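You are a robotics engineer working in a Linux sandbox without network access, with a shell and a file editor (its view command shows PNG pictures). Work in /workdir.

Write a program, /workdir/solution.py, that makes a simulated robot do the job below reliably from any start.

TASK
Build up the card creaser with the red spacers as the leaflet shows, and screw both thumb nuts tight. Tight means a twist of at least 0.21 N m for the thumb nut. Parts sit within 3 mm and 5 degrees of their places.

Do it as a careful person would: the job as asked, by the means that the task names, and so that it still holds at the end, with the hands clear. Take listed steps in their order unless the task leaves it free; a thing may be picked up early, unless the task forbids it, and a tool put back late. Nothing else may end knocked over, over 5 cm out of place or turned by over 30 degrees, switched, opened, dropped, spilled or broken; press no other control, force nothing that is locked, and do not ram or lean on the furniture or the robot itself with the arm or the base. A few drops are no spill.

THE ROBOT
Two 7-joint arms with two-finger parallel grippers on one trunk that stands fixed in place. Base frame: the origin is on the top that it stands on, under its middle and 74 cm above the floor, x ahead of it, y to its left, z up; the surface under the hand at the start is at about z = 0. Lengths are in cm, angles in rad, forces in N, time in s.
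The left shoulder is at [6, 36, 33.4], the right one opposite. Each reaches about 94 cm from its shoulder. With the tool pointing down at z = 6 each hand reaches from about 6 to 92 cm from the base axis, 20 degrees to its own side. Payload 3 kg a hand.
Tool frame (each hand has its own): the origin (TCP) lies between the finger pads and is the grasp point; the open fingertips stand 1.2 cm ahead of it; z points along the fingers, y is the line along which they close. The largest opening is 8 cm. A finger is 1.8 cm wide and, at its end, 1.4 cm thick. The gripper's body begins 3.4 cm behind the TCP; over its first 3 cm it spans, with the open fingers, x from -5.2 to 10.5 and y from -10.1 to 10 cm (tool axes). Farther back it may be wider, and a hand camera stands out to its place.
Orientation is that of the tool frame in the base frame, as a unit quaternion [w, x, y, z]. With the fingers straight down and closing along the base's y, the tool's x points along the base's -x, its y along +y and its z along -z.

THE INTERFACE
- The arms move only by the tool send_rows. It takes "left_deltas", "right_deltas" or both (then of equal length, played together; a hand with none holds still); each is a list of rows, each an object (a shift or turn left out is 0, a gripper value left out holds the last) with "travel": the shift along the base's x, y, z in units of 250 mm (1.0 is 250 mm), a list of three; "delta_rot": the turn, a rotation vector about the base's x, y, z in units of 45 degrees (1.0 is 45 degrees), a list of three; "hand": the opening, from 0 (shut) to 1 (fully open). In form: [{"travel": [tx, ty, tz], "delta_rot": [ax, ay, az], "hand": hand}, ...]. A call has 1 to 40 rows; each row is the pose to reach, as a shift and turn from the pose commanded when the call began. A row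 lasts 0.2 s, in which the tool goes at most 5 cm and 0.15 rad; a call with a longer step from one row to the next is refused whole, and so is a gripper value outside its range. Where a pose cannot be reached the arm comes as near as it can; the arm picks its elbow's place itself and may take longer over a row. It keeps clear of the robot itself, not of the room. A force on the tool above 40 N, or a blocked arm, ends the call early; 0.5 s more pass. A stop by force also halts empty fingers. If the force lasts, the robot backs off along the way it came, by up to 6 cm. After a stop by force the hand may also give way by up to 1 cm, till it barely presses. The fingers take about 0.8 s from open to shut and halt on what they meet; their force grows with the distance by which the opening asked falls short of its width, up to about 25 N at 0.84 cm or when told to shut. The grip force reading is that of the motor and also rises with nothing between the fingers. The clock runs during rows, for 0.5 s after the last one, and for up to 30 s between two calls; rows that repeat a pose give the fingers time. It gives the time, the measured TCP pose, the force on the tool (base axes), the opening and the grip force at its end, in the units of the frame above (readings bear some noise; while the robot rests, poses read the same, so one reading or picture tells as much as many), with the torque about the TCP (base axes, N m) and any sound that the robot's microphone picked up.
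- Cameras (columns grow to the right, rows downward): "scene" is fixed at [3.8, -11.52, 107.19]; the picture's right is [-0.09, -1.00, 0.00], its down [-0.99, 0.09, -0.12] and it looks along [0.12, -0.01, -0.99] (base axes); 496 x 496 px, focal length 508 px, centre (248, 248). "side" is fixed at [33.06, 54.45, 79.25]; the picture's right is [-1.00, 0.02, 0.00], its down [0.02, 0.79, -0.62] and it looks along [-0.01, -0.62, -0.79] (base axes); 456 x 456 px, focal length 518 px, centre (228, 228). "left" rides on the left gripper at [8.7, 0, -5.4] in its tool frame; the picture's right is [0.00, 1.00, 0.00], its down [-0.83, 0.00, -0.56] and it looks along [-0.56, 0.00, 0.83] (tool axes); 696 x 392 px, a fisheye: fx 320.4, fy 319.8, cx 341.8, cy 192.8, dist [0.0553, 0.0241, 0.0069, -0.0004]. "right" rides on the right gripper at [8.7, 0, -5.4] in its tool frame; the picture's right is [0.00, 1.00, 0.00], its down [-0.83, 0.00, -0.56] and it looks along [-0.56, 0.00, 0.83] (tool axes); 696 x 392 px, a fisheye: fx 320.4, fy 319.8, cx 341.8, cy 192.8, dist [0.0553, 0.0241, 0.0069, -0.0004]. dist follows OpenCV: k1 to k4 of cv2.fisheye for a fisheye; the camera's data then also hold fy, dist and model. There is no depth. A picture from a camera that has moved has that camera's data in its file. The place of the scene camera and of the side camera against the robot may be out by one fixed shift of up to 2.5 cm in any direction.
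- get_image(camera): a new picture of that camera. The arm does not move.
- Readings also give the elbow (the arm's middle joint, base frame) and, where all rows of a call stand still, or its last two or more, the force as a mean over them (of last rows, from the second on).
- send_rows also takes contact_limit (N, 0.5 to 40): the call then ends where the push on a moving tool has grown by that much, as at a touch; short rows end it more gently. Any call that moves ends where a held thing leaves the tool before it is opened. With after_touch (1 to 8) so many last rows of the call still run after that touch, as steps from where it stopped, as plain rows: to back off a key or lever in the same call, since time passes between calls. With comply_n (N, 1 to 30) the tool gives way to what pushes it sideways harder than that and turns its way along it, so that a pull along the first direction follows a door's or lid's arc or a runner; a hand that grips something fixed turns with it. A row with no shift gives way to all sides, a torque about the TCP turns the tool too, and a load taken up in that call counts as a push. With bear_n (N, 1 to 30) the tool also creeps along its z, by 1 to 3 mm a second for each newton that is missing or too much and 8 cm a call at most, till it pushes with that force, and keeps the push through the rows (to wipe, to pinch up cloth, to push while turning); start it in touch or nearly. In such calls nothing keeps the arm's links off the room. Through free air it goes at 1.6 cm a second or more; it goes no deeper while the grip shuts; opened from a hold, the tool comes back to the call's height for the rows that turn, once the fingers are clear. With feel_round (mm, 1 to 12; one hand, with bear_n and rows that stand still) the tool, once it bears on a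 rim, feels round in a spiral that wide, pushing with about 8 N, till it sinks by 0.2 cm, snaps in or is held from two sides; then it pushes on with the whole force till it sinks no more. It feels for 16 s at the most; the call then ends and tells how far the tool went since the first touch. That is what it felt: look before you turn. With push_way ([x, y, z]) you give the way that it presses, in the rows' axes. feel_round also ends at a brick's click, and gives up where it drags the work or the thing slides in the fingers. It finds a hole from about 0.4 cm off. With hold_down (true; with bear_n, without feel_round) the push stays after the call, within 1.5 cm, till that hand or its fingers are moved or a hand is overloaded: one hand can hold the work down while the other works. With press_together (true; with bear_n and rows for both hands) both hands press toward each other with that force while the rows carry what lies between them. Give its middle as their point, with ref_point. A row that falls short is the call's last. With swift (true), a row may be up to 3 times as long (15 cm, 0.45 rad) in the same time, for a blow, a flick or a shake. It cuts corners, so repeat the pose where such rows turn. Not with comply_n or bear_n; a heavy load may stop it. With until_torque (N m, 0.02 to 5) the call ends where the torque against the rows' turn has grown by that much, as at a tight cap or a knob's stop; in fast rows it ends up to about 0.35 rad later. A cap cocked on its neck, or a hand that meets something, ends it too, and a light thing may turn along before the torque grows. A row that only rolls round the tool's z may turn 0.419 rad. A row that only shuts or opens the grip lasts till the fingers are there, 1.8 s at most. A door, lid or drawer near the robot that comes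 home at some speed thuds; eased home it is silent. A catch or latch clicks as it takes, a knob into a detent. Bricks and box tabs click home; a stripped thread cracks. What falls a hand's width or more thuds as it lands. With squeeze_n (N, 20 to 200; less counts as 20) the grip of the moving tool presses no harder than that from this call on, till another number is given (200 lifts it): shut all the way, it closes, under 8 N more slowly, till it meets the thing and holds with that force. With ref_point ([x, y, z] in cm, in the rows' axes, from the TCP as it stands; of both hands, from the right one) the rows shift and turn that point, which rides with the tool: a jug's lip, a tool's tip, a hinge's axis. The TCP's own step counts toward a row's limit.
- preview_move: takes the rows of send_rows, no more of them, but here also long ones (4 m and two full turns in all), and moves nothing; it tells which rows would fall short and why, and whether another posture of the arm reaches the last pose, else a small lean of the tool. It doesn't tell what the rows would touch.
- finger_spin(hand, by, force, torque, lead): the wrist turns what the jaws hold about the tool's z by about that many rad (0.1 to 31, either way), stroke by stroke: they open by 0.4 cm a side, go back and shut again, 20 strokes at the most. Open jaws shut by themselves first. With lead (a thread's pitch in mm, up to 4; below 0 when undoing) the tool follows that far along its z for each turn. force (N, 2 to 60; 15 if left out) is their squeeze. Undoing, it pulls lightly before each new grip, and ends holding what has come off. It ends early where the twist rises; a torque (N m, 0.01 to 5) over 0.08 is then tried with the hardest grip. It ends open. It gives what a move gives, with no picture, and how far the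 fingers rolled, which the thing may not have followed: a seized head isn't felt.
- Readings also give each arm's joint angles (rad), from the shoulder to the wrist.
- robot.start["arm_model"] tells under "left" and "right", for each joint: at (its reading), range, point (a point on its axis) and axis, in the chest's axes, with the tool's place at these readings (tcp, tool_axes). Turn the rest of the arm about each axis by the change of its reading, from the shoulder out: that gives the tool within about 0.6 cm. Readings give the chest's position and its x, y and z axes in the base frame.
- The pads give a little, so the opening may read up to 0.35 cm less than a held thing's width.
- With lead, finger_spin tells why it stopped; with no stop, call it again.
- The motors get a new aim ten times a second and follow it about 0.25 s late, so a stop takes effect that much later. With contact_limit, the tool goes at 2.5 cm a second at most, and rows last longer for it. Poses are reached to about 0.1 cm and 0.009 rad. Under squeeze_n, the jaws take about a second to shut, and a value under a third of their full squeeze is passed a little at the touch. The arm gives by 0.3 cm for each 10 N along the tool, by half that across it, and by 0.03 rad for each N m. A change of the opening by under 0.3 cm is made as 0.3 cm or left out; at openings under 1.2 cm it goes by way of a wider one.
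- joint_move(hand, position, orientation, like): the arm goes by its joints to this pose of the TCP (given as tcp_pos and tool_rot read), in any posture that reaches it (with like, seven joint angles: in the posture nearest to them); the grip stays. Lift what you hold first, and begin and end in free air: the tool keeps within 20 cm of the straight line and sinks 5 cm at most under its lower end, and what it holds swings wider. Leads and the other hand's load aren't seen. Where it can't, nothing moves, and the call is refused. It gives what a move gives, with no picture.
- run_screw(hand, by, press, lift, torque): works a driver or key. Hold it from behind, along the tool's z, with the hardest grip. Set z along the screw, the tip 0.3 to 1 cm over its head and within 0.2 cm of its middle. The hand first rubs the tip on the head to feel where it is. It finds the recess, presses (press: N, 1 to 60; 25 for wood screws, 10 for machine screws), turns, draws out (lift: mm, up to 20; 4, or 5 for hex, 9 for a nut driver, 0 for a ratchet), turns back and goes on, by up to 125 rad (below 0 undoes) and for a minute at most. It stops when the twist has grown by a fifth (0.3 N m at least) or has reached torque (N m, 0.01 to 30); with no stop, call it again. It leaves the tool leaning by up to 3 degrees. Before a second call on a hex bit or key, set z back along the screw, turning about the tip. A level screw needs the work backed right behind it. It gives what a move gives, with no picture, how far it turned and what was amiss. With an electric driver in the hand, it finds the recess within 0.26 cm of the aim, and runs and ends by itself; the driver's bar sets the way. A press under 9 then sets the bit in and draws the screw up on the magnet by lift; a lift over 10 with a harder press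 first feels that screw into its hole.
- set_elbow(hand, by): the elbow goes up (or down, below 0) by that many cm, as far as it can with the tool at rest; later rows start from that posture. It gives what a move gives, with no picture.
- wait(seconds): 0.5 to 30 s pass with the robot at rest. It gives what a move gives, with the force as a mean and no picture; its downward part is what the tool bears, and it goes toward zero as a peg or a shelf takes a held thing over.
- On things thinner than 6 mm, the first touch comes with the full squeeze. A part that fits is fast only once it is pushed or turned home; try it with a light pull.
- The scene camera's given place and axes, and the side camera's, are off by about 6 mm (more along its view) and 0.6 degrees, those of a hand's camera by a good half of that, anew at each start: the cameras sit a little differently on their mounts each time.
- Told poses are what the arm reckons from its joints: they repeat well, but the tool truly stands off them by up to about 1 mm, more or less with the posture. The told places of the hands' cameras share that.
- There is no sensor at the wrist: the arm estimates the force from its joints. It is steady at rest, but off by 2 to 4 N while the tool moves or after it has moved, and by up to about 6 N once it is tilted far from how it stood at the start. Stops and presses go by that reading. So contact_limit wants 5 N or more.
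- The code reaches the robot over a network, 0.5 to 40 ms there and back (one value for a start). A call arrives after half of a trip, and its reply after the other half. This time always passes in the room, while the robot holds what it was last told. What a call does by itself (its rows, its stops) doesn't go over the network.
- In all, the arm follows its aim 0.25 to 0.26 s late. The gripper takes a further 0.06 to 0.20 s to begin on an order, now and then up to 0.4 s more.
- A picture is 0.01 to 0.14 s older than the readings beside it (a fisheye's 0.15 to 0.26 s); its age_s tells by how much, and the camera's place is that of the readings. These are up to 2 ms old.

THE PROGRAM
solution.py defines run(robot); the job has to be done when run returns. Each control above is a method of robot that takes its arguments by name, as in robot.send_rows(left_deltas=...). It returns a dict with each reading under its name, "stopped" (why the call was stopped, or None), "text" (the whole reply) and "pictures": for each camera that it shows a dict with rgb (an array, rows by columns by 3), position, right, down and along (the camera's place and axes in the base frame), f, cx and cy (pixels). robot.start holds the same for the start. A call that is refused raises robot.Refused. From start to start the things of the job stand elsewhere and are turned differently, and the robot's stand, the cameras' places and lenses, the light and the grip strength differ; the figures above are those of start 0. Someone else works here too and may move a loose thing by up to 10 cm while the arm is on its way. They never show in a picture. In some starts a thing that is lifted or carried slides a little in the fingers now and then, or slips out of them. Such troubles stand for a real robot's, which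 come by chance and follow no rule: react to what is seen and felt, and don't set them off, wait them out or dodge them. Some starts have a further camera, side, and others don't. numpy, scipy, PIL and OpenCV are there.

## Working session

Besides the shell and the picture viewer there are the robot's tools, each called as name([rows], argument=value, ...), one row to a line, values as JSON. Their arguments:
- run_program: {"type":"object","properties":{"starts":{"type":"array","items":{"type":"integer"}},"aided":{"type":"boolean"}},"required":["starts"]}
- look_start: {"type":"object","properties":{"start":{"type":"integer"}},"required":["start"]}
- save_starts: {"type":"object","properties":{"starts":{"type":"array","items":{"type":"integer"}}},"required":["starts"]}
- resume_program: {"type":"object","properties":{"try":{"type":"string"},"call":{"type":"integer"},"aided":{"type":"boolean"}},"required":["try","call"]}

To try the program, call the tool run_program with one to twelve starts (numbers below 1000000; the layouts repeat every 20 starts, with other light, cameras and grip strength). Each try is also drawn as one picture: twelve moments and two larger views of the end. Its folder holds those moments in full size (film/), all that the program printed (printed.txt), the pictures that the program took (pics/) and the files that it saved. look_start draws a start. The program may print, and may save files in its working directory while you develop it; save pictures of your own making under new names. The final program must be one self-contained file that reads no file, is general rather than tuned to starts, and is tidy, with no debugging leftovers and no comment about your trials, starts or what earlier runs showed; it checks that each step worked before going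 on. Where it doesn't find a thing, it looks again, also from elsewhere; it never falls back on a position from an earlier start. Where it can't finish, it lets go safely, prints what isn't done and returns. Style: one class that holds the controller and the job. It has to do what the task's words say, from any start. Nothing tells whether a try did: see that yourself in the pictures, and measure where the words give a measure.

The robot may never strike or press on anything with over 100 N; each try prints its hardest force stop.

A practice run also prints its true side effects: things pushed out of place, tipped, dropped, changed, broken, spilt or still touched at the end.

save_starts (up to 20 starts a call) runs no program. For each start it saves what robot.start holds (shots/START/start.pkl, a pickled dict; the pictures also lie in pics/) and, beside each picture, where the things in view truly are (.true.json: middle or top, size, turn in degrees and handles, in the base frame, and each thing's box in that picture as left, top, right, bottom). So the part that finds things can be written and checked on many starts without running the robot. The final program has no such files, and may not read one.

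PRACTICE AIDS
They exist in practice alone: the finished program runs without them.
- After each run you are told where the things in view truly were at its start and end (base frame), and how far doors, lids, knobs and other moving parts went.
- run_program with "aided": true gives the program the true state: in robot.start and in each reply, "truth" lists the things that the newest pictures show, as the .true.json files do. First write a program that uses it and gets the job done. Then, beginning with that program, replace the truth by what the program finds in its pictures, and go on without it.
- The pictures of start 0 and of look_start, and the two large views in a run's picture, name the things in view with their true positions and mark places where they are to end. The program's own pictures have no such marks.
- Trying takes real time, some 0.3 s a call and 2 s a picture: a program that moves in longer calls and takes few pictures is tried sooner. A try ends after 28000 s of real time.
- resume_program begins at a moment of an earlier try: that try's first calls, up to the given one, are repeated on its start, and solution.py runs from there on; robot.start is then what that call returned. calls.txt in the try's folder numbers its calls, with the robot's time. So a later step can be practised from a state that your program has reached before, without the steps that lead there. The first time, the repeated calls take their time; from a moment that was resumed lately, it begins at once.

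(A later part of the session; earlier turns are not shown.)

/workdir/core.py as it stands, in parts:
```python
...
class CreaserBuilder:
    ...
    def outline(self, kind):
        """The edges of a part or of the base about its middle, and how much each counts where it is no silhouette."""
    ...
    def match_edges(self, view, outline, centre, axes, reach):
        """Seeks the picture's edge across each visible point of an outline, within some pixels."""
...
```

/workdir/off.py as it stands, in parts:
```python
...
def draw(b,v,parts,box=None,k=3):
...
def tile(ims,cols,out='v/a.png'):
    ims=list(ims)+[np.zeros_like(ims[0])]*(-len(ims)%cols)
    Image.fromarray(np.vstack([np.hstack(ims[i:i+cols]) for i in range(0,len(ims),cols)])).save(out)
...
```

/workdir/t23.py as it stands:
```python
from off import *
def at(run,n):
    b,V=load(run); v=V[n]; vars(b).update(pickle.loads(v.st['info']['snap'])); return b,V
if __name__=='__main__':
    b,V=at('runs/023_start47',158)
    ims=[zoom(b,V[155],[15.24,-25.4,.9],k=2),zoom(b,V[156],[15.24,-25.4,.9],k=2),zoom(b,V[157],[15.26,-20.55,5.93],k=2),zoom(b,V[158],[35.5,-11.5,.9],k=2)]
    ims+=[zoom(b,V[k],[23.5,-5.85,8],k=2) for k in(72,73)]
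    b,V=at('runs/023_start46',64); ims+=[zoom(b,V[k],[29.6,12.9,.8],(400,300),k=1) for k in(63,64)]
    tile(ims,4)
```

run_program(starts=[80,82,86,87,93,91,95,97,98,90,94,99])

```text
start 80: the program ran to its end; ended at 1220 s after 655 calls; force stops 0; side effects: none; picture: runs/034_start80/film.png
truly, at the start (base frame, cm): steel collar middle [15.7, 0.8, 0.6], turned 99.0 degrees; creasing wheel middle [17.5, 22.4, 0.8], turned 59.0 degrees; long spacer middle [38.2, 26.4, 2.4], turned -80.0 degrees; creasing wheel middle [32.6, 14.7, 0.8], turned -110.0 degrees; steel collar middle [33.4, -7.4, 0.6], turned 88.0 degrees; steel collar middle [25.2, 13.5, 0.6], turned 100.0 degrees; rubber roller middle [40.4, -9.9, 0.8], turned -103.0 degrees; long spacer middle [29.6, -45.7, 2.4], turned 34.0 degrees; rubber roller middle [30.6, -14.4, 0.8], turned 89.0 degrees; steel collar middle [9.5, -24.1, 0.6], turned -140.0 degrees; shaft bridge middle [35.4, -23.8, 0.5], turned 29.0 degrees; thumb nut middle [13.7, -14.2, 0.9], turned -8.0 degrees; thumb nut middle [33.0, -36.5, 0.9], turned -2.0 degrees; creaser leaflet middle [57.3, -10.5, 13.3], turned -90.0 degrees; short spacer middle [25.0, -35.0, 1.6], turned -90.0 degrees
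truly, at the end (base frame, cm): steel collar middle [23.5, -5.8, 2.0], turned -90.0 degrees; creasing wheel middle [23.5, -0.1, 9.8], turned 75.0 degrees; long spacer middle [23.5, -0.2, 6.6], turned -80.0 degrees; creasing wheel middle [23.5, -0.2, 3.4], turned -108.0 degrees; steel collar middle [23.5, -5.8, 11.2], turned 139.0 degrees; steel collar middle [23.5, -0.1, 11.2], turned 72.0 degrees; rubber roller middle [23.5, -5.8, 9.8], turned -44.0 degrees; long spacer middle [23.5, -5.8, 6.6], turned -147.0 degrees; rubber roller middle [23.5, -5.9, 3.4], turned 105.0 degrees; steel collar middle [23.5, -0.2, 2.0], turned -147.0 degrees; shaft bridge middle [23.4, -3.0, 12.4], turned 90.0 degrees; thumb nut middle [23.5, -0.1, 13.8], turned -87.0 degrees; thumb nut middle [23.5, -5.8, 13.8], turned -54.0 degrees
[126] Setback: the collar is not between the fingers.
[655] The creaser is built and both nuts are tight.
real 874 s

start 82: the program ran to its end; ended at 1184 s after 693 calls; force stops 0; side effects: none; picture: runs/034_start82/film.png
truly, at the start (base frame, cm): steel collar middle [14.0, 25.5, 0.6], turned -2.0 degrees; creasing wheel middle [24.6, 36.1, 0.8], turned -89.0 degrees; long spacer middle [9.6, 16.6, 2.4], turned 30.0 degrees; creasing wheel middle [33.7, 12.0, 0.8], turned -99.0 degrees; steel collar middle [31.9, 32.8, 0.6], turned 162.0 degrees; steel collar middle [10.9, 9.8, 0.6], turned 177.0 degrees; rubber roller middle [35.7, -18.4, 0.8], turned -170.0 degrees; long spacer middle [39.3, -28.4, 2.4], turned -113.0 degrees; rubber roller middle [11.4, -12.3, 0.8], turned -103.0 degrees; steel collar middle [36.2, -41.8, 0.6], turned 82.0 degrees; shaft bridge middle [24.4, 18.9, 0.5], turned -75.0 degrees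; thumb nut middle [28.5, -15.3, 0.9], turned 134.0 degrees; thumb nut middle [16.7, -22.4, 0.9], turned -21.0 degrees; short spacer middle [25.0, -35.0, 1.6], turned -90.0 degrees; creaser leaflet middle [56.2, -9.7, 13.3], turned -102.0 degrees
truly, at the end (base frame, cm): steel collar middle [23.5, -5.8, 11.2], turned 95.0 degrees; creasing wheel middle [23.5, -0.1, 9.8], turned 91.0 degrees; long spacer middle [23.5, -5.8, 6.6], turned -13.0 degrees; creasing wheel middle [23.5, -0.1, 3.4], turned -102.0 degrees; steel collar middle [23.5, -0.2, 2.0], turned 155.0 degrees; steel collar middle [23.5, -0.2, 11.2], turned -123.0 degrees; rubber roller middle [23.5, -5.9, 3.4], turned 149.0 degrees; long spacer middle [23.5, -0.1, 6.6], turned 172.0 degrees; rubber roller middle [23.5, -5.8, 9.8], turned -14.0 degrees; steel collar middle [23.5, -5.8, 2.0], turned -159.0 degrees; shaft bridge middle [23.5, -3.0, 12.4], turned -90.0 degrees; thumb nut middle [23.5, -0.2, 13.8], turned 37.0 degrees; thumb nut middle [23.5, -5.8, 13.8], turned -166.0 degrees
[693] The creaser is built and both nuts are tight.
real 848 s

start 86: the program ran to its end; ended at 2024 s after 1082 calls; force stops 0; side effects: none; picture: runs/034_start86/film.png
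truly, at the start (base frame, cm): steel collar middle [42.9, 9.3, 0.6], turned -168.0 degrees; creasing wheel middle [10.5, 1.2, 0.8], turned 166.0 degrees; long spacer middle [27.3, 23.1, 2.4], turned -35.0 degrees; creasing wheel middle [39.8, 23.6, 0.8], turned 141.0 degrees; steel collar middle [15.9, -16.5, 0.6], turned -104.0 degrees; steel collar middle [32.7, -22.3, 0.6], turned -99.0 degrees; rubber roller middle [26.0, -26.4, 0.8], turned -96.0 degrees; long spacer middle [22.4, -14.1, 2.4], turned 49.0 degrees; rubber roller middle [39.7, -27.5, 0.8], turned -161.0 degrees; steel collar middle [32.2, -15.9, 0.6], turned -160.0 degrees; shaft bridge middle [37.3, 3.3, 0.5], turned -176.0 degrees; thumb nut middle [17.9, 18.1, 0.9], turned 1.0 degrees; thumb nut middle [35.9, -43.8, 0.9], turned 119.0 degrees; creaser leaflet middle [58.6, 8.4, 13.3], turned -88.0 degrees
truly, at the end (base frame, cm): steel collar middle [23.5, -5.9, 2.0], turned -110.0 degrees; creasing wheel middle [23.5, -0.2, 3.4], turned 112.0 degrees; long spacer middle [23.5, -0.1, 6.6], turned -48.0 degrees; creasing wheel middle [39.8, 23.6, 0.8], turned 141.0 degrees; steel collar middle [15.9, -16.5, 0.6], turned -104.0 degrees; steel collar middle [32.7, -22.3, 0.6], turned -99.0 degrees; rubber roller middle [26.0, -26.4, 0.8], turned -96.0 degrees; long spacer middle [35.5, -11.0, 2.4], turned 139.0 degrees; rubber roller middle [23.5, -5.9, 3.4], turned -116.0 degrees; steel collar middle [23.5, -0.1, 2.0], turned -100.0 degrees; shaft bridge middle [37.3, 3.3, 0.5], turned -176.0 degrees; thumb nut middle [17.9, 18.1, 0.9], turned 1.0 degrees; thumb nut middle [35.9, -43.8, 0.9], turned 119.0 degrees
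[134] Setback: the collar is no longer where it was.
[165] Setback: the collar is no longer where it was.
[216] Setback: the collar is no longer where it was.
[269] Setback: the collar is no longer where it was.
[377] Setback: the roller is no longer where it was.
[408] Setback: the roller is no longer where it was.
[517] Setback: the spacer is no longer where it was.
[546] Setback: the spacer is no longer where it was.
[598] Setback: the spacer is no longer where it was.
[648] Setback: the spacer is no longer where it was.
[699] Setback: the spacer is no longer where it was.
[751] Setback: the spacer is no longer where it was.
[802] Setback: the spacer is no longer where it was.
[852] Setback: the spacer is no longer where it was.
[902] Setback: the spacer is no longer where it was.
[954] Setback: the spacer is no longer where it was.
[1029] Setback: the spacer is no longer where it was.
[1080] Setback: the spacer is no longer where it was.
[1082] Not done: spacer, wheel, roller, collar, collar, bridge, nut, nut
real 1603 s

start 87: the program ran to its end; ended at 1198 s after 640 calls; force stops 0; side effects: none; picture: runs/034_start87/film.png
truly, at the start (base frame, cm): steel collar middle [35.2, 0.4, 0.6], turned 132.0 degrees; creasing wheel middle [7.5, 23.0, 0.8], turned 152.0 degrees; long spacer middle [28.5, 34.3, 2.4], turned 3.0 degrees; creasing wheel middle [22.6, 16.7, 0.8], turned 154.0 degrees; steel collar middle [38.2, 25.6, 0.6], turned 30.0 degrees; steel collar middle [37.1, -8.3, 0.6], turned 160.0 degrees; rubber roller middle [5.9, -13.0, 0.8], turned -68.0 degrees; long spacer middle [40.9, -44.5, 2.4], turned 70.0 degrees; rubber roller middle [10.6, -0.3, 0.8], turned 140.0 degrees; steel collar middle [41.9, -17.8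, 0.6], turned 115.0 degrees; shaft bridge middle [33.2, -26.0, 0.5], turned 127.0 degrees; thumb nut middle [36.0, -13.8, 0.9], turned -5.0 degrees; thumb nut middle [15.2, -25.4, 0.9], turned 73.0 degrees; creaser leaflet middle [57.0, -7.3, 13.3], turned -89.0 degrees; short spacer middle [25.0, -35.0, 1.6], turned -90.0 degrees
truly, at the end (base frame, cm): steel collar middle [23.5, -0.2, 2.0], turned 101.0 degrees; creasing wheel middle [23.5, -0.1, 9.8], turned -156.0 degrees; long spacer middle [23.5, -5.8, 6.6], turned -58.0 degrees; creasing wheel middle [23.5, -0.1, 3.4], turned 139.0 degrees; steel collar middle [23.5, -5.8, 11.2], turned 30.0 degrees; steel collar middle [23.5, -5.9, 2.0], turned 161.0 degrees; rubber roller middle [23.5, -5.8, 3.4], turned 98.0 degrees; long spacer middle [23.5, -0.2, 6.6], turned 145.0 degrees; rubber roller middle [23.5, -5.9, 9.8], turned -174.0 degrees; steel collar middle [23.5, -0.1, 11.2], turned -170.0 degrees; shaft bridge middle [23.5, -3.0, 12.4], turned 90.0 degrees; thumb nut middle [23.5, -0.1, 13.8], turned -102.0 degrees; thumb nut middle [23.5, -5.8, 13.8], turned 144.0 degrees
[74] Setback: the right arm has no clear way to [13.  5.  6.].
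[249] Setback: the spacer is no longer where it was.
[640] The creaser is built and both nuts are tight.
real 839 s

start 93: the program ran to its end; ended at 1630 s after 929 calls; force stops 7, the hardest at 48 N; side effects: none; picture: runs/034_start93/film.png
truly, at the start (base frame, cm): steel collar middle [12.0, 12.5, 0.6], turned -158.0 degrees; creasing wheel middle [40.6, 28.5, 0.8], turned 156.0 degrees; long spacer middle [15.9, 29.7, 2.4], turned -74.0 degrees; creasing wheel middle [32.6, 45.0, 0.8], turned -46.0 degrees; steel collar middle [26.9, 26.7, 0.6], turned 81.0 degrees; steel collar middle [17.3, -30.0, 0.6], turned 140.0 degrees; rubber roller middle [35.8, 15.7, 0.8], turned 153.0 degrees; long spacer middle [23.0, -20.0, 2.4], turned -11.0 degrees; rubber roller middle [42.0, -11.8, 0.8], turned 137.0 degrees; steel collar middle [8.2, -15.2, 0.6], turned -95.0 degrees; shaft bridge middle [31.4, 0.4, 0.5], turned -105.0 degrees; thumb nut middle [42.6, -0.6, 0.9], turned 144.0 degrees; thumb nut middle [12.7, -3.3, 0.9], turned -162.0 degrees; short spacer middle [25.0, 39.0, 1.6], turned -90.0 degrees
truly, at the end (base frame, cm): steel collar middle [23.5, 4.2, 2.0], turned 132.0 degrees; creasing wheel middle [23.5, 9.8, 3.4], turned -132.0 degrees; long spacer middle [23.5, 4.1, 6.6], turned -60.0 degrees; creasing wheel middle [23.5, 9.8, 9.8], turned 174.0 degrees; steel collar middle [23.5, 9.8, 2.0], turned 61.0 degrees; steel collar middle [23.5, 9.8, 11.2], turned 76.0 degrees; rubber roller middle [23.5, 4.1, 3.4], turned 173.0 degrees; long spacer middle [23.5, 9.8, 6.6], turned 19.0 degrees; rubber roller middle [23.5, 4.1, 9.8], turned 136.0 degrees; steel collar middle [35.0, -5.4, 1.4], turned 166.0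 degrees; shaft bridge middle [29.5, -11.2, 0.5], turned -90.0 degrees; thumb nut middle [42.6, -0.6, 0.9], turned 144.0 degrees; thumb nut middle [12.7, -3.3, 0.9], turned -162.0 degrees
[93] Setback: the collar is no longer where it was.
[139] Setback: the collar slipped out of the fingers.
[276] Setback: the collar slipped out of the fingers.
[460] Setback: the spacer slipped out of the fingers.
[707] Setback: no hand gets at a collar.
[732] Setback: no hand gets at a collar.
[776] Setback: no hand gets at a collar.
[821] Setback: no hand gets at a collar.
[866] Setback: no hand gets at a collar.
[915] Setback: the left arm was stopped on its way: stopped (left hand): the force on the tool passed its limit at 40 N (the readings are from after the stop); the commanded pose is now the measured one.
[917] Setback: the left arm was stopped on its way: stopped (left hand): the force on the tool passed its limit at 48 N (the readings are from after the stop); the commanded pose is now the measured one.
[919] Setback: the left arm was stopped on its way: stopped (left hand): the force on the tool passed its limit at 40 N (the readings are from after the stop); the commanded pose is now the measured one.
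[921] Setback: the left arm was stopped on its way: stopped (left hand): the force on the tool passed its limit at 40 N (the readings are from after the stop); the commanded pose is now the measured one.
[923] Setback: the left arm was stopped on its way: stopped (left hand): the force on the tool passed its limit at 40 N (the readings are from after the stop); the commanded pose is now the measured one.
[925] Setback: the left arm was stopped on its way: stopped (left hand): the force on the tool passed its limit at 40 N (the readings are from after the stop); the commanded pose is now the measured one.
[927] Setback: the left arm was stopped on its way: stopped (left hand): the force on the tool passed its limit at 40 N (the readings are from after the stop); the commanded pose is now the measured one.
[929] Not done: collar, bridge, nut, nut
real 1367 s

start 91: the program ran to its end; ended at 1212 s after 657 calls; force stops 0; side effects: none; picture: runs/034_start91/film.png
truly, at the start (base frame, cm): steel collar middle [36.8, 5.3, 0.6], turned 71.0 degrees; creasing wheel middle [5.9, 14.2, 0.8], turned -52.0 degrees; long spacer middle [32.4, 19.4, 2.4], turned -1.0 degrees; creasing wheel middle [35.7, -4.4, 0.8], turned 109.0 degrees; steel collar middle [10.9, 2.1, 0.6], turned -26.0 degrees; steel collar middle [12.9, -4.9, 0.6], turned 96.0 degrees; rubber roller middle [27.5, -24.8, 0.8], turned -136.0 degrees; long spacer middle [17.3, -15.8, 2.4], turned 104.0 degrees; rubber roller middle [37.6, -17.2, 0.8], turned 37.0 degrees; steel collar middle [14.0, -23.3, 0.6], turned 11.0 degrees; shaft bridge middle [9.8, -12.6, 0.5], turned 134.0 degrees; thumb nut middle [36.6, 34.8, 0.9], turned -138.0 degrees; thumb nut middle [16.7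, 11.0, 0.9], turned -165.0 degrees; creaser leaflet middle [55.9, -2.7, 13.3], turned -89.0 degrees; short spacer middle [25.0, -35.0, 1.6], turned -90.0 degrees
truly, at the end (base frame, cm): steel collar middle [23.5, -5.8, 2.0], turned 25.0 degrees; creasing wheel middle [23.5, -0.1, 9.8], turned -14.0 degrees; long spacer middle [23.5, -5.8, 6.6], turned -15.0 degrees; creasing wheel middle [23.5, -0.2, 3.4], turned 80.0 degrees; steel collar middle [23.5, -0.1, 11.2], turned -145.0 degrees; steel collar middle [23.5, -0.1, 2.0], turned 156.0 degrees; rubber roller middle [23.5, -5.9, 9.8], turned -121.0 degrees; long spacer middle [23.5, -0.1, 6.6], turned 104.0 degrees; rubber roller middle [23.5, -5.9, 3.4], turned -23.0 degrees; steel collar middle [23.5, -5.9, 11.2], turned -136.0 degrees; shaft bridge middle [23.5, -2.9, 12.4], turned 90.0 degrees; thumb nut middle [23.5, -5.9, 13.8], turned 109.0 degrees; thumb nut middle [23.5, -0.1, 13.8], turned 98.0 degrees
[303] Setback: the wheel is no longer where it was.
[657] The creaser is built and both nuts are tight.
real 868 s

start 95: the program ran to its end; ended at 1160 s after 612 calls; force stops 0; side effects: none; picture: runs/034_start95/film.png
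truly, at the start (base frame, cm): steel collar middle [32.5, -13.2, 0.6], turned 74.0 degrees; creasing wheel middle [20.1, 39.2, 0.8], turned -106.0 degrees; long spacer middle [15.5, 21.0, 2.4], turned 144.0 degrees; creasing wheel middle [31.7, 34.0, 0.8], turned 111.0 degrees; steel collar middle [43.4, -6.0, 0.6], turned -71.0 degrees; steel collar middle [35.0, -5.0, 0.6], turned -62.0 degrees; rubber roller middle [11.8, -18.5, 0.8], turned -30.0 degrees; long spacer middle [26.4, -28.0, 2.4], turned 52.0 degrees; rubber roller middle [42.0, -28.9, 0.8], turned 104.0 degrees; steel collar middle [26.5, -22.0, 0.6], turned -175.0 degrees; shaft bridge middle [13.6, 2.7, 0.5], turned 65.0 degrees; thumb nut middle [31.3, 7.8, 0.9], turned 178.0 degrees; thumb nut middle [36.0, 3.1, 0.9], turned -165.0 degrees; creaser leaflet middle [58.6, -11.1, 13.3], turned -87.0 degrees; short spacer middle [25.0, -35.0, 1.6], turned -90.0 degrees
truly, at the end (base frame, cm): steel collar middle [23.5, -5.8, 2.0], turned 74.0 degrees; creasing wheel middle [23.5, -0.2, 9.8], turned -166.0 degrees; long spacer middle [23.5, -0.1, 6.6], turned 113.0 degrees; creasing wheel middle [23.5, -0.1, 3.4], turned 36.0 degrees; steel collar middle [23.5, -0.1, 11.2], turned 4.0 degrees; steel collar middle [23.5, -0.2, 2.0], turned -92.0 degrees; rubber roller middle [23.5, -5.9, 9.8], turned -45.0 degrees; long spacer middle [23.5, -5.8, 6.6], turned 126.0 degrees; rubber roller middle [23.5, -5.9, 3.4], turned 45.0 degrees; steel collar middle [23.5, -5.8, 11.2], turned -160.0 degrees; shaft bridge middle [23.4, -3.1, 12.4], turned -90.0 degrees; thumb nut middle [23.5, -0.2, 13.8], turned 81.0 degrees; thumb nut middle [23.5, -5.9, 13.8], turned 127.0 degrees
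[612] The creaser is built and both nuts are tight.
real 816 s

start 97: the program ran to its end; ended at 1317 s after 720 calls; force stops 0; side effects: none; picture: runs/034_start97/film.png
truly, at the start (base frame, cm): steel collar middle [29.7, 9.7, 0.6], turned -66.0 degrees; creasing wheel middle [11.9, -10.0, 0.8], turned 84.0 degrees; long spacer middle [20.6, 14.6, 2.4], turned 45.0 degrees; creasing wheel middle [34.6, 18.5, 0.8], turned 124.0 degrees; steel collar middle [31.6, -15.2, 0.6], turned -82.0 degrees; steel collar middle [36.2, -24.1, 0.6], turned 118.0 degrees; rubber roller middle [35.1, -46.8, 0.8], turned 178.0 degrees; long spacer middle [41.1, -18.2, 2.4], turned -58.0 degrees; rubber roller middle [34.3, 1.6, 0.8], turned 150.0 degrees; steel collar middle [37.3, 11.1, 0.6], turned -91.0 degrees; shaft bridge middle [8.1, 10.3, 0.5], turned 104.0 degrees; thumb nut middle [41.8, -12.2, 0.9], turned -120.0 degrees; thumb nut middle [3.5, -10.7, 0.9], turned 110.0 degrees; creaser leaflet middle [56.4, -5.1, 13.3], turned -91.0 degrees
truly, at the end (base frame, cm): steel collar middle [23.5, -0.1, 2.0], turned -77.0 degrees; creasing wheel middle [23.5, -0.1, 9.8], turned 9.0 degrees; long spacer middle [23.5, -5.9, 6.6], turned 171.0 degrees; creasing wheel middle [23.5, -0.2, 3.4], turned 127.0 degrees; steel collar middle [23.5, -5.9, 2.0], turned -9.0 degrees; steel collar middle [23.5, -5.9, 11.2], turned 124.0 degrees; rubber roller middle [23.5, -5.9, 9.8], turned -80.0 degrees; long spacer middle [23.5, -0.1, 6.6], turned 4.0 degrees; rubber roller middle [23.5, -5.8, 3.4], turned -173.0 degrees; steel collar middle [23.5, -0.1, 11.2], turned -135.0 degrees; shaft bridge middle [23.4, -3.0, 12.4], turned -90.0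 degrees; thumb nut middle [23.5, -0.2, 13.8], turned -143.0 degrees; thumb nut middle [23.5, -5.8, 13.8], turned -156.0 degrees
[199] Setback: the spacer slipped out of the fingers.
[449] Setback: the collar slipped out of the fingers.
[575] Setback: the nut slipped out of the fingers.
[720] The creaser is built and both nuts are tight.
real 949 s

start 98: the program ran to its end; ended at 1111 s after 603 calls; force stops 0; side effects: none; picture: runs/034_start98/film.png
truly, at the start (base frame, cm): steel collar middle [29.2, 10.2, 0.6], turned -13.0 degrees; creasing wheel middle [10.0, 12.8, 0.8], turned 152.0 degrees; long spacer middle [35.5, 16.0, 2.4], turned 167.0 degrees; creasing wheel middle [44.8, 20.8, 0.8], turned 169.0 degrees; steel collar middle [38.9, -30.2, 0.6], turned -73.0 degrees; steel collar middle [12.6, 4.1, 0.6], turned -179.0 degrees; rubber roller middle [37.9, -18.6, 0.8], turned -123.0 degrees; long spacer middle [14.5, -23.5, 2.4], turned -128.0 degrees; rubber roller middle [26.1, -27.6, 0.8], turned 75.0 degrees; steel collar middle [3.1, -19.0, 0.6], turned 75.0 degrees; shaft bridge middle [31.3, -5.4, 0.5], turned 113.0 degrees; thumb nut middle [42.7, 0.3, 0.9], turned 7.0 degrees; thumb nut middle [10.3, -12.4, 0.9], turned 155.0 degrees; creaser leaflet middle [58.3, -6.3, 13.3], turned -88.0 degrees; short spacer middle [25.0, -45.0, 1.6], turned -90.0 degrees
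truly, at the end (base frame, cm): steel collar middle [23.5, -10.2, 2.0], turned -14.0 degrees; creasing wheel middle [23.5, -10.1, 9.8], turned 32.0 degrees; long spacer middle [23.5, -10.2, 6.6], turned 153.0 degrees; creasing wheel middle [23.5, -10.1, 3.4], turned 108.0 degrees; steel collar middle [23.5, -15.8, 2.0], turned -74.0 degrees; steel collar middle [23.5, -10.1, 11.2], turned -149.0 degrees; rubber roller middle [23.5, -15.8, 3.4], turned -123.0 degrees; long spacer middle [23.5, -15.8, 6.6], turned 172.0 degrees; rubber roller middle [23.5, -15.9, 9.8], turned -1.0 degrees; steel collar middle [23.5, -15.9, 11.2], turned 28.0 degrees; shaft bridge middle [23.4, -13.0, 12.4], turned 90.0 degrees; thumb nut middle [23.5, -10.1, 13.8], turned -165.0 degrees; thumb nut middle [23.5, -15.8, 13.8], turned -32.0 degrees
[603] The creaser is built and both nuts are tight.
real 772 s

start 90: the program ran to its end; ended at 1088 s after 567 calls; force stops 0; side effects: none; picture: runs/034_start90/film.png
truly, at the start (base frame, cm): steel collar middle [22.3, -12.7, 0.6], turned 174.0 degrees; creasing wheel middle [16.5, 21.4, 0.8], turned 153.0 degrees; long spacer middle [23.7, 32.7, 2.4], turned 28.0 degrees; creasing wheel middle [39.1, 33.5, 0.8], turned 155.0 degrees; steel collar middle [31.5, 38.3, 0.6], turned 176.0 degrees; steel collar middle [35.5, -4.8, 0.6], turned -46.0 degrees; rubber roller middle [13.3, -7.0, 0.8], turned 34.0 degrees; long spacer middle [14.9, 11.1, 2.4], turned 165.0 degrees; rubber roller middle [31.2, -12.8, 0.8], turned -105.0 degrees; steel collar middle [40.7, -8.2, 0.6], turned -101.0 degrees; shaft bridge middle [36.7, 8.9, 0.5], turned -11.0 degrees; thumb nut middle [34.4, 2.9, 0.9], turned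 -88.0 degrees; thumb nut middle [26.9, -19.8, 0.9], turned -120.0 degrees; creaser leaflet middle [58.5, 13.0, 13.3], turned -87.0 degrees
truly, at the end (base frame, cm): steel collar middle [23.5, 4.1, 2.0], turned -171.0 degrees; creasing wheel middle [23.5, 9.9, 3.4], turned 90.0 degrees; long spacer middle [23.5, 4.2, 6.6], turned 14.0 degrees; creasing wheel middle [23.5, 9.9, 9.8], turned 125.0 degrees; steel collar middle [23.5, 4.1, 11.2], turned 161.0 degrees; steel collar middle [23.5, 9.9, 2.0], turned -31.0 degrees; rubber roller middle [23.5, 4.2, 9.8], turned -85.0 degrees; long spacer middle [23.5, 9.9, 6.6], turned 135.0 degrees; rubber roller middle [23.5, 4.2, 3.4], turned -106.0 degrees; steel collar middle [23.5, 9.9, 11.2], turned -71.0 degrees; shaft bridge middle [23.5, 7.1, 12.4], turned -90.0 degrees; thumb nut middle [23.5, 9.9, 13.8], turned 102.0 degrees; thumb nut middle [23.5, 4.2, 13.8], turned 161.0 degrees
[567] The creaser is built and both nuts are tight.
real 784 s

start 94: the program ran to its end; ended at 1224 s after 675 calls; force stops 0; side effects: none; picture: runs/034_start94/film.png
truly, at the start (base frame, cm): steel collar middle [21.3, -26.9, 0.6], turned 158.0 degrees; creasing wheel middle [24.3, 4.5, 0.8], turned -173.0 degrees; long spacer middle [43.0, 11.3, 2.4], turned 13.0 degrees; creasing wheel middle [31.2, 27.9, 0.8], turned -84.0 degrees; steel collar middle [33.8, -37.0, 0.6], turned 173.0 degrees; steel collar middle [12.2, -21.1, 0.6], turned 70.0 degrees; rubber roller middle [24.2, -34.9, 0.8], turned 44.0 degrees; long spacer middle [35.9, -29.6, 2.4], turned -125.0 degrees; rubber roller middle [36.2, -6.6, 0.8], turned 119.0 degrees; steel collar middle [4.6, -15.5, 0.6], turned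 -50.0 degrees; shaft bridge middle [33.8, -45.0, 0.5], turned -133.0 degrees; thumb nut middle [29.6, 15.0, 0.9], turned 92.0 degrees; thumb nut middle [11.7, -5.2, 0.9], turned -159.0 degrees; creaser leaflet middle [57.8, -13.7, 13.3], turned -92.0 degrees; short spacer middle [25.0, -45.0, 1.6], turned -90.0 degrees
truly, at the end (base frame, cm): steel collar middle [23.5, -15.8, 11.2], turned 8.0 degrees; creasing wheel middle [23.5, -10.1, 3.4], turned -174.0 degrees; long spacer middle [23.5, -15.8, 6.6], turned -1.0 degrees; creasing wheel middle [23.5, -10.1, 9.8], turned -129.0 degrees; steel collar middle [23.5, -15.9, 2.0], turned -66.0 degrees; steel collar middle [23.5, -10.1, 2.0], turned 55.0 degrees; rubber roller middle [23.5, -15.9, 9.8], turned 88.0 degrees; long spacer middle [23.5, -10.1, 6.6], turned -109.0 degrees; rubber roller middle [23.5, -15.8, 3.4], turned 134.0 degrees; steel collar middle [23.5, -10.1, 11.2], turned -44.0 degrees; shaft bridge middle [23.4, -12.9, 12.4], turned -90.0 degrees; thumb nut middle [23.5, -10.2, 13.8], turned -20.0 degrees; thumb nut middle [23.5, -15.9, 13.8], turned -1.0 degrees
[675] The creaser is built and both nuts are tight.
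real 920 s

start 99: the program ran to its end; ended at 1146 s after 629 calls; force stops 0; side effects: none; picture: runs/034_start99/film.png
truly, at the start (base frame, cm): steel collar middle [4.2, 21.7, 0.6], turned 2.0 degrees; creasing wheel middle [13.9, 8.7, 0.8], turned 133.0 degrees; long spacer middle [20.4, 39.0, 2.4], turned -86.0 degrees; creasing wheel middle [31.0, 36.2, 0.8], turned -5.0 degrees; steel collar middle [30.1, 22.9, 0.6], turned -4.0 degrees; steel collar middle [36.8, -16.6, 0.6], turned -99.0 degrees; rubber roller middle [14.5, -13.2, 0.8], turned 90.0 degrees; long spacer middle [28.9, -32.1, 2.4], turned 105.0 degrees; rubber roller middle [40.6, -34.8, 0.8], turned 148.0 degrees; steel collar middle [32.0, -2.0, 0.6], turned -76.0 degrees; shaft bridge middle [36.5, 9.6, 0.5], turned 21.0 degrees; thumb nut middle [37.2, -22.1, 0.9], turned -84.0 degrees; thumb nut middle [13.7, -0.8, 0.9], turned 74.0 degrees; creaser leaflet middle [57.4, -1.0, 13.3], turned -89.0 degrees; short spacer middle [25.0, 39.0, 1.6], turned -90.0 degrees
truly, at the end (base frame, cm): steel collar middle [23.5, 4.1, 11.2], turned -58.0 degrees; creasing wheel middle [23.5, 9.8, 9.8], turned 111.0 degrees; long spacer middle [23.5, 4.1, 6.6], turned 79.0 degrees; creasing wheel middle [23.5, 9.9, 3.4], turned -169.0 degrees; steel collar middle [23.5, 4.1, 2.0], turned -19.0 degrees; steel collar middle [23.5, 9.9, 11.2], turned -69.0 degrees; rubber roller middle [23.5, 4.1, 3.4], turned 120.0 degrees; long spacer middle [23.5, 9.8, 6.6], turned 180.0 degrees; rubber roller middle [23.5, 4.1, 9.8], turned -152.0 degrees; steel collar middle [23.5, 9.8, 2.0], turned -116.0 degrees; shaft bridge middle [23.5, 6.9, 12.4], turned -90.0 degrees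; thumb nut middle [23.5, 9.8, 13.8], turned -151.0 degrees; thumb nut middle [23.5, 4.1, 13.8], turned -68.0 degrees
[629] The creaser is built and both nuts are tight.
real 797 s
```

```bash
cd /workdir; grep -v "  fit \|SEAT\|  ON \|held" runs/034_start86/trace.txt | cut -c1-170 | head -60
```

```text
[68 t82 r86] SURVEY [23.55 -3.07  0.7 ] {'l1': [0.4, -0.4, -0.2], 'r0': [-0.2, 0.3, -1.2], 'r1': [0.1, 0.2, -0.8]} missing set() nut18.0,18.0/0.97 spa22.5,-14.2/0.87 whe3
[71 t82 r99] PICK wheel [10.51  1.12  0.8 ] right [217. -21.] gap 0.0 guard 0.0 up 1.0
[76 t97 r103]     seek take 20 [10.62  1.15  0.8 ] d [1.15 0.37 0.  ] rot [0. 0. 0.] [0.86] 0.86
[95 t118 r118]     seek set_down 24 [29.53 12.86  0.8 ] d [0.21 0.74 0.  ] rot [-0. -0.  0.] [0.84] 0.84
[95 t118 r118]   SETDOWN [29.53 12.86  0.8 ] up 1.0
[95 t118 r118] PICK collar [ 32.36 -16.07   0.6 ] right [45.  0.] gap 1.7 guard 12.6 up 1.0
[102 t127 r123]     seek take 25 [ 32.25 -15.99   0.6 ] d [-1.03  0.79  0.  ] rot [0. 0. 0.] [0.86] 0.86
[125 t159 r144] PICK collar [ 15.79 -16.8    0.6 ] left [240.   0.] gap 1.0 guard 5.7 up 1.0
[134 t172 r151]     seek take 31 [ 16.3  -16.41   0.6 ] d [5.06 3.91 0.  ] rot [0. 0. 0.] [0.17] 0.17
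[134 t172 r151] >>> Setback: the collar is no longer where it was.
[158 t208 r187] SURVEY [23.55 -3.07  0.7 ] {'l1': [0.4, -0.4, -0.2], 'r0': [-0.2, 0.3, -1.2], 'r1': [0.1, 0.2, -0.8]} missing set() nut18.0,18.0/0.96 whe29.5,12.8/0.83 sp
[158 t208 r190] PICK collar [ 32.73 -22.33   1.52] left [255.   0.] gap 0.7 guard 11.0 up 1.0
[165 t237 r201]     seek take 38 [ 33.23 -21.53   1.52] d [5.02 8.01 0.  ] rot [0. 0. 0.] [0.2] 0.2
[165 t237 r201] >>> Setback: the collar is no longer where it was.
[210 t322 r303] SURVEY [23.55 -3.07  0.7 ] {'l1': [0.4, -0.4, -0.2], 'r0': [-0.2, 0.3, -1.2], 'r1': [0.1, 0.2, -0.8]} missing {'bridge'} nut18.0,18.0/0.97 rol39.8,-27.6/0
[210 t322 r305] PICK collar [ 15.83 -16.75   0.6 ] left [330.   0.] gap 0.5 guard 0.8 up 1.0
[216 t363 r319]     seek take 51 [ 15.38 -16.4    0.6 ] d [-4.52  3.53  0.  ] rot [0. 0. 0.] [0.18] 0.18
[216 t363 r319] >>> Setback: the collar is no longer where it was.
[263 t452 r427] SURVEY [23.55 -3.07  0.7 ] {'l1': [0.4, -0.4, -0.2], 'r0': [-0.2, 0.3, -1.2], 'r1': [0.1, 0.2, -0.8]} missing set() nut18.0,18.0/0.95 nut35.9,-43.9/0.97 s
[263 t452 r428] PICK collar [ 32.78 -22.43   0.6 ] left [285.   0.] gap 2.1 guard 9.0 up 1.0
[269 t493 r441]     seek take 64 [ 32.76 -21.92   0.6 ] d [-0.16  5.02  0.  ] rot [0. 0. 0.] [0.19] 0.19
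[269 t493 r441] >>> Setback: the collar is no longer where it was.
[314 t582 r536] SURVEY [23.55 -3.07  0.7 ] {'l1': [0.4, -0.4, -0.2], 'r0': [-0.2, 0.3, -1.2], 'r1': [0.1, 0.2, -0.8]} missing set() nut18.0,18.0/0.97 nut35.9,-44.0/0.94 r
[314 t582 r536] PICK collar [43.02  9.26  0.6 ] right [30.  0.] gap 0.5 guard inf up 1.0
[320 t621 r549]     seek take 77 [42.94  9.16  0.6 ] d [-0.77 -0.96  0.  ] rot [0. 0. 0.] [0.84] 0.84
[341 t652 r571] PICK wheel [29.53 12.83  0.8 ] right [105.   0.] gap 3.2 guard 16.6 up 1.0
[346 t658 r574]     seek take 83 [29.54 12.84  0.8 ] d [0.05 0.11 0.  ] rot [0. 0. 0.] [0.8] 0.8
[369 t690 r594] PICK roller [ 39.78 -27.61   0.8 ] left [270.   0.] gap 2.8 guard inf up 1.0
[377 t702 r599]     seek take 89 [ 39.76 -26.91   0.8 ] d [-0.18  7.    0.  ] rot [0. 0. 0.] [0.11] 0.11
[377 t702 r599] >>> Setback: the roller is no longer where it was.
[400 t735 r631] SURVEY [23.55 -3.07  0.7 ] {'l1': [0.4, -0.4, -0.2], 'r0': [-0.2, 0.3, -1.2], 'r1': [0.1, 0.2, -0.8]} missing set() nut18.0,18.0/0.96 spa22.5,-14.2/0.88 s
[400 t735 r632] PICK roller [ 39.7  -27.44   1.45] left [240.   0.] gap 3.5 guard inf up 1.0
[408 t761 r641]     seek take 96 [ 40.29 -26.67   1.45] d [5.9  7.68 0.  ] rot [0. 0. 0.] [0.18] 0.18
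[408 t761 r641] >>> Setback: the roller is no longer where it was.
[454 t842 r722] SURVEY [23.55 -3.07  0.7 ] {'l1': [0.4, -0.4, -0.2], 'r0': [-0.2, 0.3, -1.2], 'r1': [0.1, 0.2, -0.8]} missing set() nut18.0,18.0/0.96 nut35.9,-44.0/0.93 s
[454 t842 r722] PICK roller [ 39.79 -27.6    0.8 ] right [45.  0.] gap 3.1 guard inf up 1.0
[460 t880 r736]     seek take 109 [ 39.77 -27.56   0.8 ] d [-0.2   0.47  0.  ] rot [0. 0. 0.] [0.79] 0.78
[484 t913 r761] PICK spacer [27.38 23.01  2.4 ] right [105.   0.] gap 0.9 guard 6.8 up 1.0
[489 t919 r764]     seek take 115 [27.34 23.04  2.4 ] d [-0.34  0.33  0.  ] rot [0. 0. 0.] [0.8] 0.8
[510 t949 r786] PICK spacer [ 22.51 -14.18   2.4 ] left [225.   0.] gap 2.0 guard 8.7 up 1.0
[517 t959 r792]     seek take 121 [ 22.87 -14.14   2.4 ] d [3.59 0.42 0.  ] rot [0. 0. 0.] [0.23] 0.23
[517 t959 r792] >>> Setback: the spacer is no longer where it was.
[539 t992 r816] SURVEY [23.55 -3.07  0.7 ] {'l1': [0.4, -0.4, -0.2], 'r0': [-0.2, 0.3, -1.2], 'r1': [0.1, 0.2, -0.8]} missing set() nut18.0,18.0/0.97 whe40.0,23.5/0.86 sp
[539 t992 r816] PICK spacer [ 22.5  -14.19   2.4 ] left [300.   0.] gap 1.9 guard 6.6 up 1.0
[546 t1008 r822]     seek take 128 [ 22.29 -13.57   2.4 ] d [-2.11  6.21  0.  ] rot [0. 0. 0.] [0.19] 0.19
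[546 t1008 r822] >>> Setback: the spacer is no longer where it was.
[591 t1080 r880] SURVEY [23.55 -3.07  0.7 ] {'l1': [0.4, -0.4, -0.2], 'r0': [-0.2, 0.3, -1.2], 'r1': [0.1, 0.2, -0.8]} missing set() nut18.0,18.0/0.96 nut35.9,-44.0/0.96 
[591 t1080 r880] PICK spacer [ 22.5  -14.18   2.4 ] left [210.  12.] gap 1.9 guard 8.3 up 1.0
[598 t1106 r890]     seek take 141 [ 23.44 -13.89   2.4 ] d [9.4  2.91 0.  ] rot [0. 0. 0.] [0.28] 0.25
[598 t1106 r890] >>> Setback: the spacer is no longer where it was.
[643 t1180 r947] SURVEY [23.55 -3.07  0.7 ] {'l1': [0.4, -0.4, -0.2], 'r0': [-0.2, 0.3, -1.2], 'r1': [0.1, 0.2, -0.8]} missing set() nut18.0,18.0/0.96 nut35.9,-44.0/0.97 
[643 t1180 r948] PICK spacer [ 22.5  -14.18   2.4 ] left [225. -10.] gap 1.6 guard 8.7 up 1.0
[648 t1200 r955]     seek take 154 [ 23.05 -13.75   2.4 ] d [5.53 4.28 0.  ] rot [0. 0. 0.] [0.31] 0.31
[648 t1200 r955] >>> Setback: the spacer is no longer where it was.
[693 t1273 r1012] SURVEY [23.55 -3.07  0.7 ] {'l1': [0.4, -0.4, -0.2], 'r0': [-0.2, 0.3, -1.2], 'r1': [0.1, 0.2, -0.8]} missing set() nut18.0,18.0/0.97 nut35.9,-44.0/0.97
[693 t1273 r1013] PICK spacer [ 22.51 -14.19   2.4 ] left [300. -10.] gap 1.6 guard 7.4 up 1.0
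[699 t1296 r1021]     seek take 167 [ 22.65 -14.49   2.4 ] d [ 1.44 -3.04  0.  ] rot [0. 0. 0.] [0.21] 0.21
[699 t1296 r1021] >>> Setback: the spacer is no longer where it was.
[745 t1370 r1082] SURVEY [23.55 -3.07  0.7 ] {'l1': [0.4, -0.4, -0.2], 'r0': [-0.2, 0.3, -1.2], 'r1': [0.1, 0.2, -0.8]} missing set() nut18.0,18.0/0.96 whe40.0,23.6/0.88 
[745 t1370 r1082] PICK spacer [ 22.5  -14.19   2.4 ] left [300.  12.] gap 1.9 guard 5.2 up 1.0
```

```bash
cd /workdir; cat > t35.py <<'E'
from t23 import *
b,V=at('runs/034_start86',31)
print(b.mounts)
for i,v in enumerate(V[:20]):
    m=b.match_edges(v,b.outline('base'),b.base.centre,b.base.axes,2)
    print(i,v.hand,v.tag,v.origin,round(m.agreement,2),v.lens['f'],v.lens['cx'],v.lens['cy'],v.lens.get('age_s'))
ims=[draw(b,V[31],[Record(kind='collar',centre=np.array([15.9,-16.5,.6]),axes=np.eye(3))],k=1)]
ims+=[draw(b,V[121],[Record(kind='spacer',centre=np.array([22.4,-14.1,2.4]),axes=np.eye(3))],k=1)]
ims+=[draw(b,v,[b.base],k=1) for v in V[:20] if v.hand=='left'][2:6]
tile(ims,2)
E
python t35.py
```

```text
{'left': array([-0.05, -1.67, -0.39, -0.06, -0.  , -0.  ]), 'right': array([-0.08, -0.15, -0.12, -0.  ,  0.  , -0.  ])}
0 right look_round [ 29.73 -24.02  42.02] 0.93 320.4 341.8 192.8 0.161
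1 right look_round [33.61 -6.06 40.77] 0.71 320.4 341.8 192.8 0.157
2 right look_round [20.06  1.7  42.02] 0.76 320.4 341.8 192.8 0.167
3 left look_round [29.54 23.97 41.89] 0.78 320.4 341.8 192.8 0.179
4 left look_round [33.78  5.98 40.63] 0.83 320.4 341.8 192.8 0.175
5 left look_round [20.06 -1.57 41.93] 0.6 320.4 341.8 192.8 0.184
6 left take_aim [23.68  8.53 30.88] 0.27 320.4 341.8 192.8 0.181
7 left take_aim [23.66  8.51 22.61] 0.29 320.4 341.8 192.8 0.179
8 left take_aim [23.65  2.83 30.83] 0.31 320.4 341.8 192.8 0.187
9 left take_aim [23.63  2.79 22.66] 0.32 320.4 341.8 192.8 0.178
10 left take_aim [32.34 -3.1  24.29] 0.19 320.4 341.8 192.8 0.167
11 left take_aim [23.57  5.72 24.31] 0.24 320.4 341.8 192.8 0.173
12 left take_aim [14.78 -2.97 24.36] 0.18 320.4 341.8 192.8 0.175
13 right take_aim [23.6  -8.88 31.01] 0.5 320.4 341.8 192.8 0.172
14 right take_aim [23.55 -8.93 22.81] 0.48 320.4 341.8 192.8 0.17
15 right take_aim [ 23.57 -14.66  30.98] 0.65 320.4 341.8 192.8 0.165
16 right take_aim [ 23.56 -14.62  22.74] 0.61 320.4 341.8 192.8 0.18
17 right take_aim [14.9  -3.1  24.43] 0.84 320.4 341.8 192.8 0.165
18 right take_aim [ 23.52 -11.78  24.45] 0.47 320.4 341.8 192.8 0.168
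19 right take_aim [32.24 -3.15 24.46] 0.73 320.4 341.8 192.8 0.183
```

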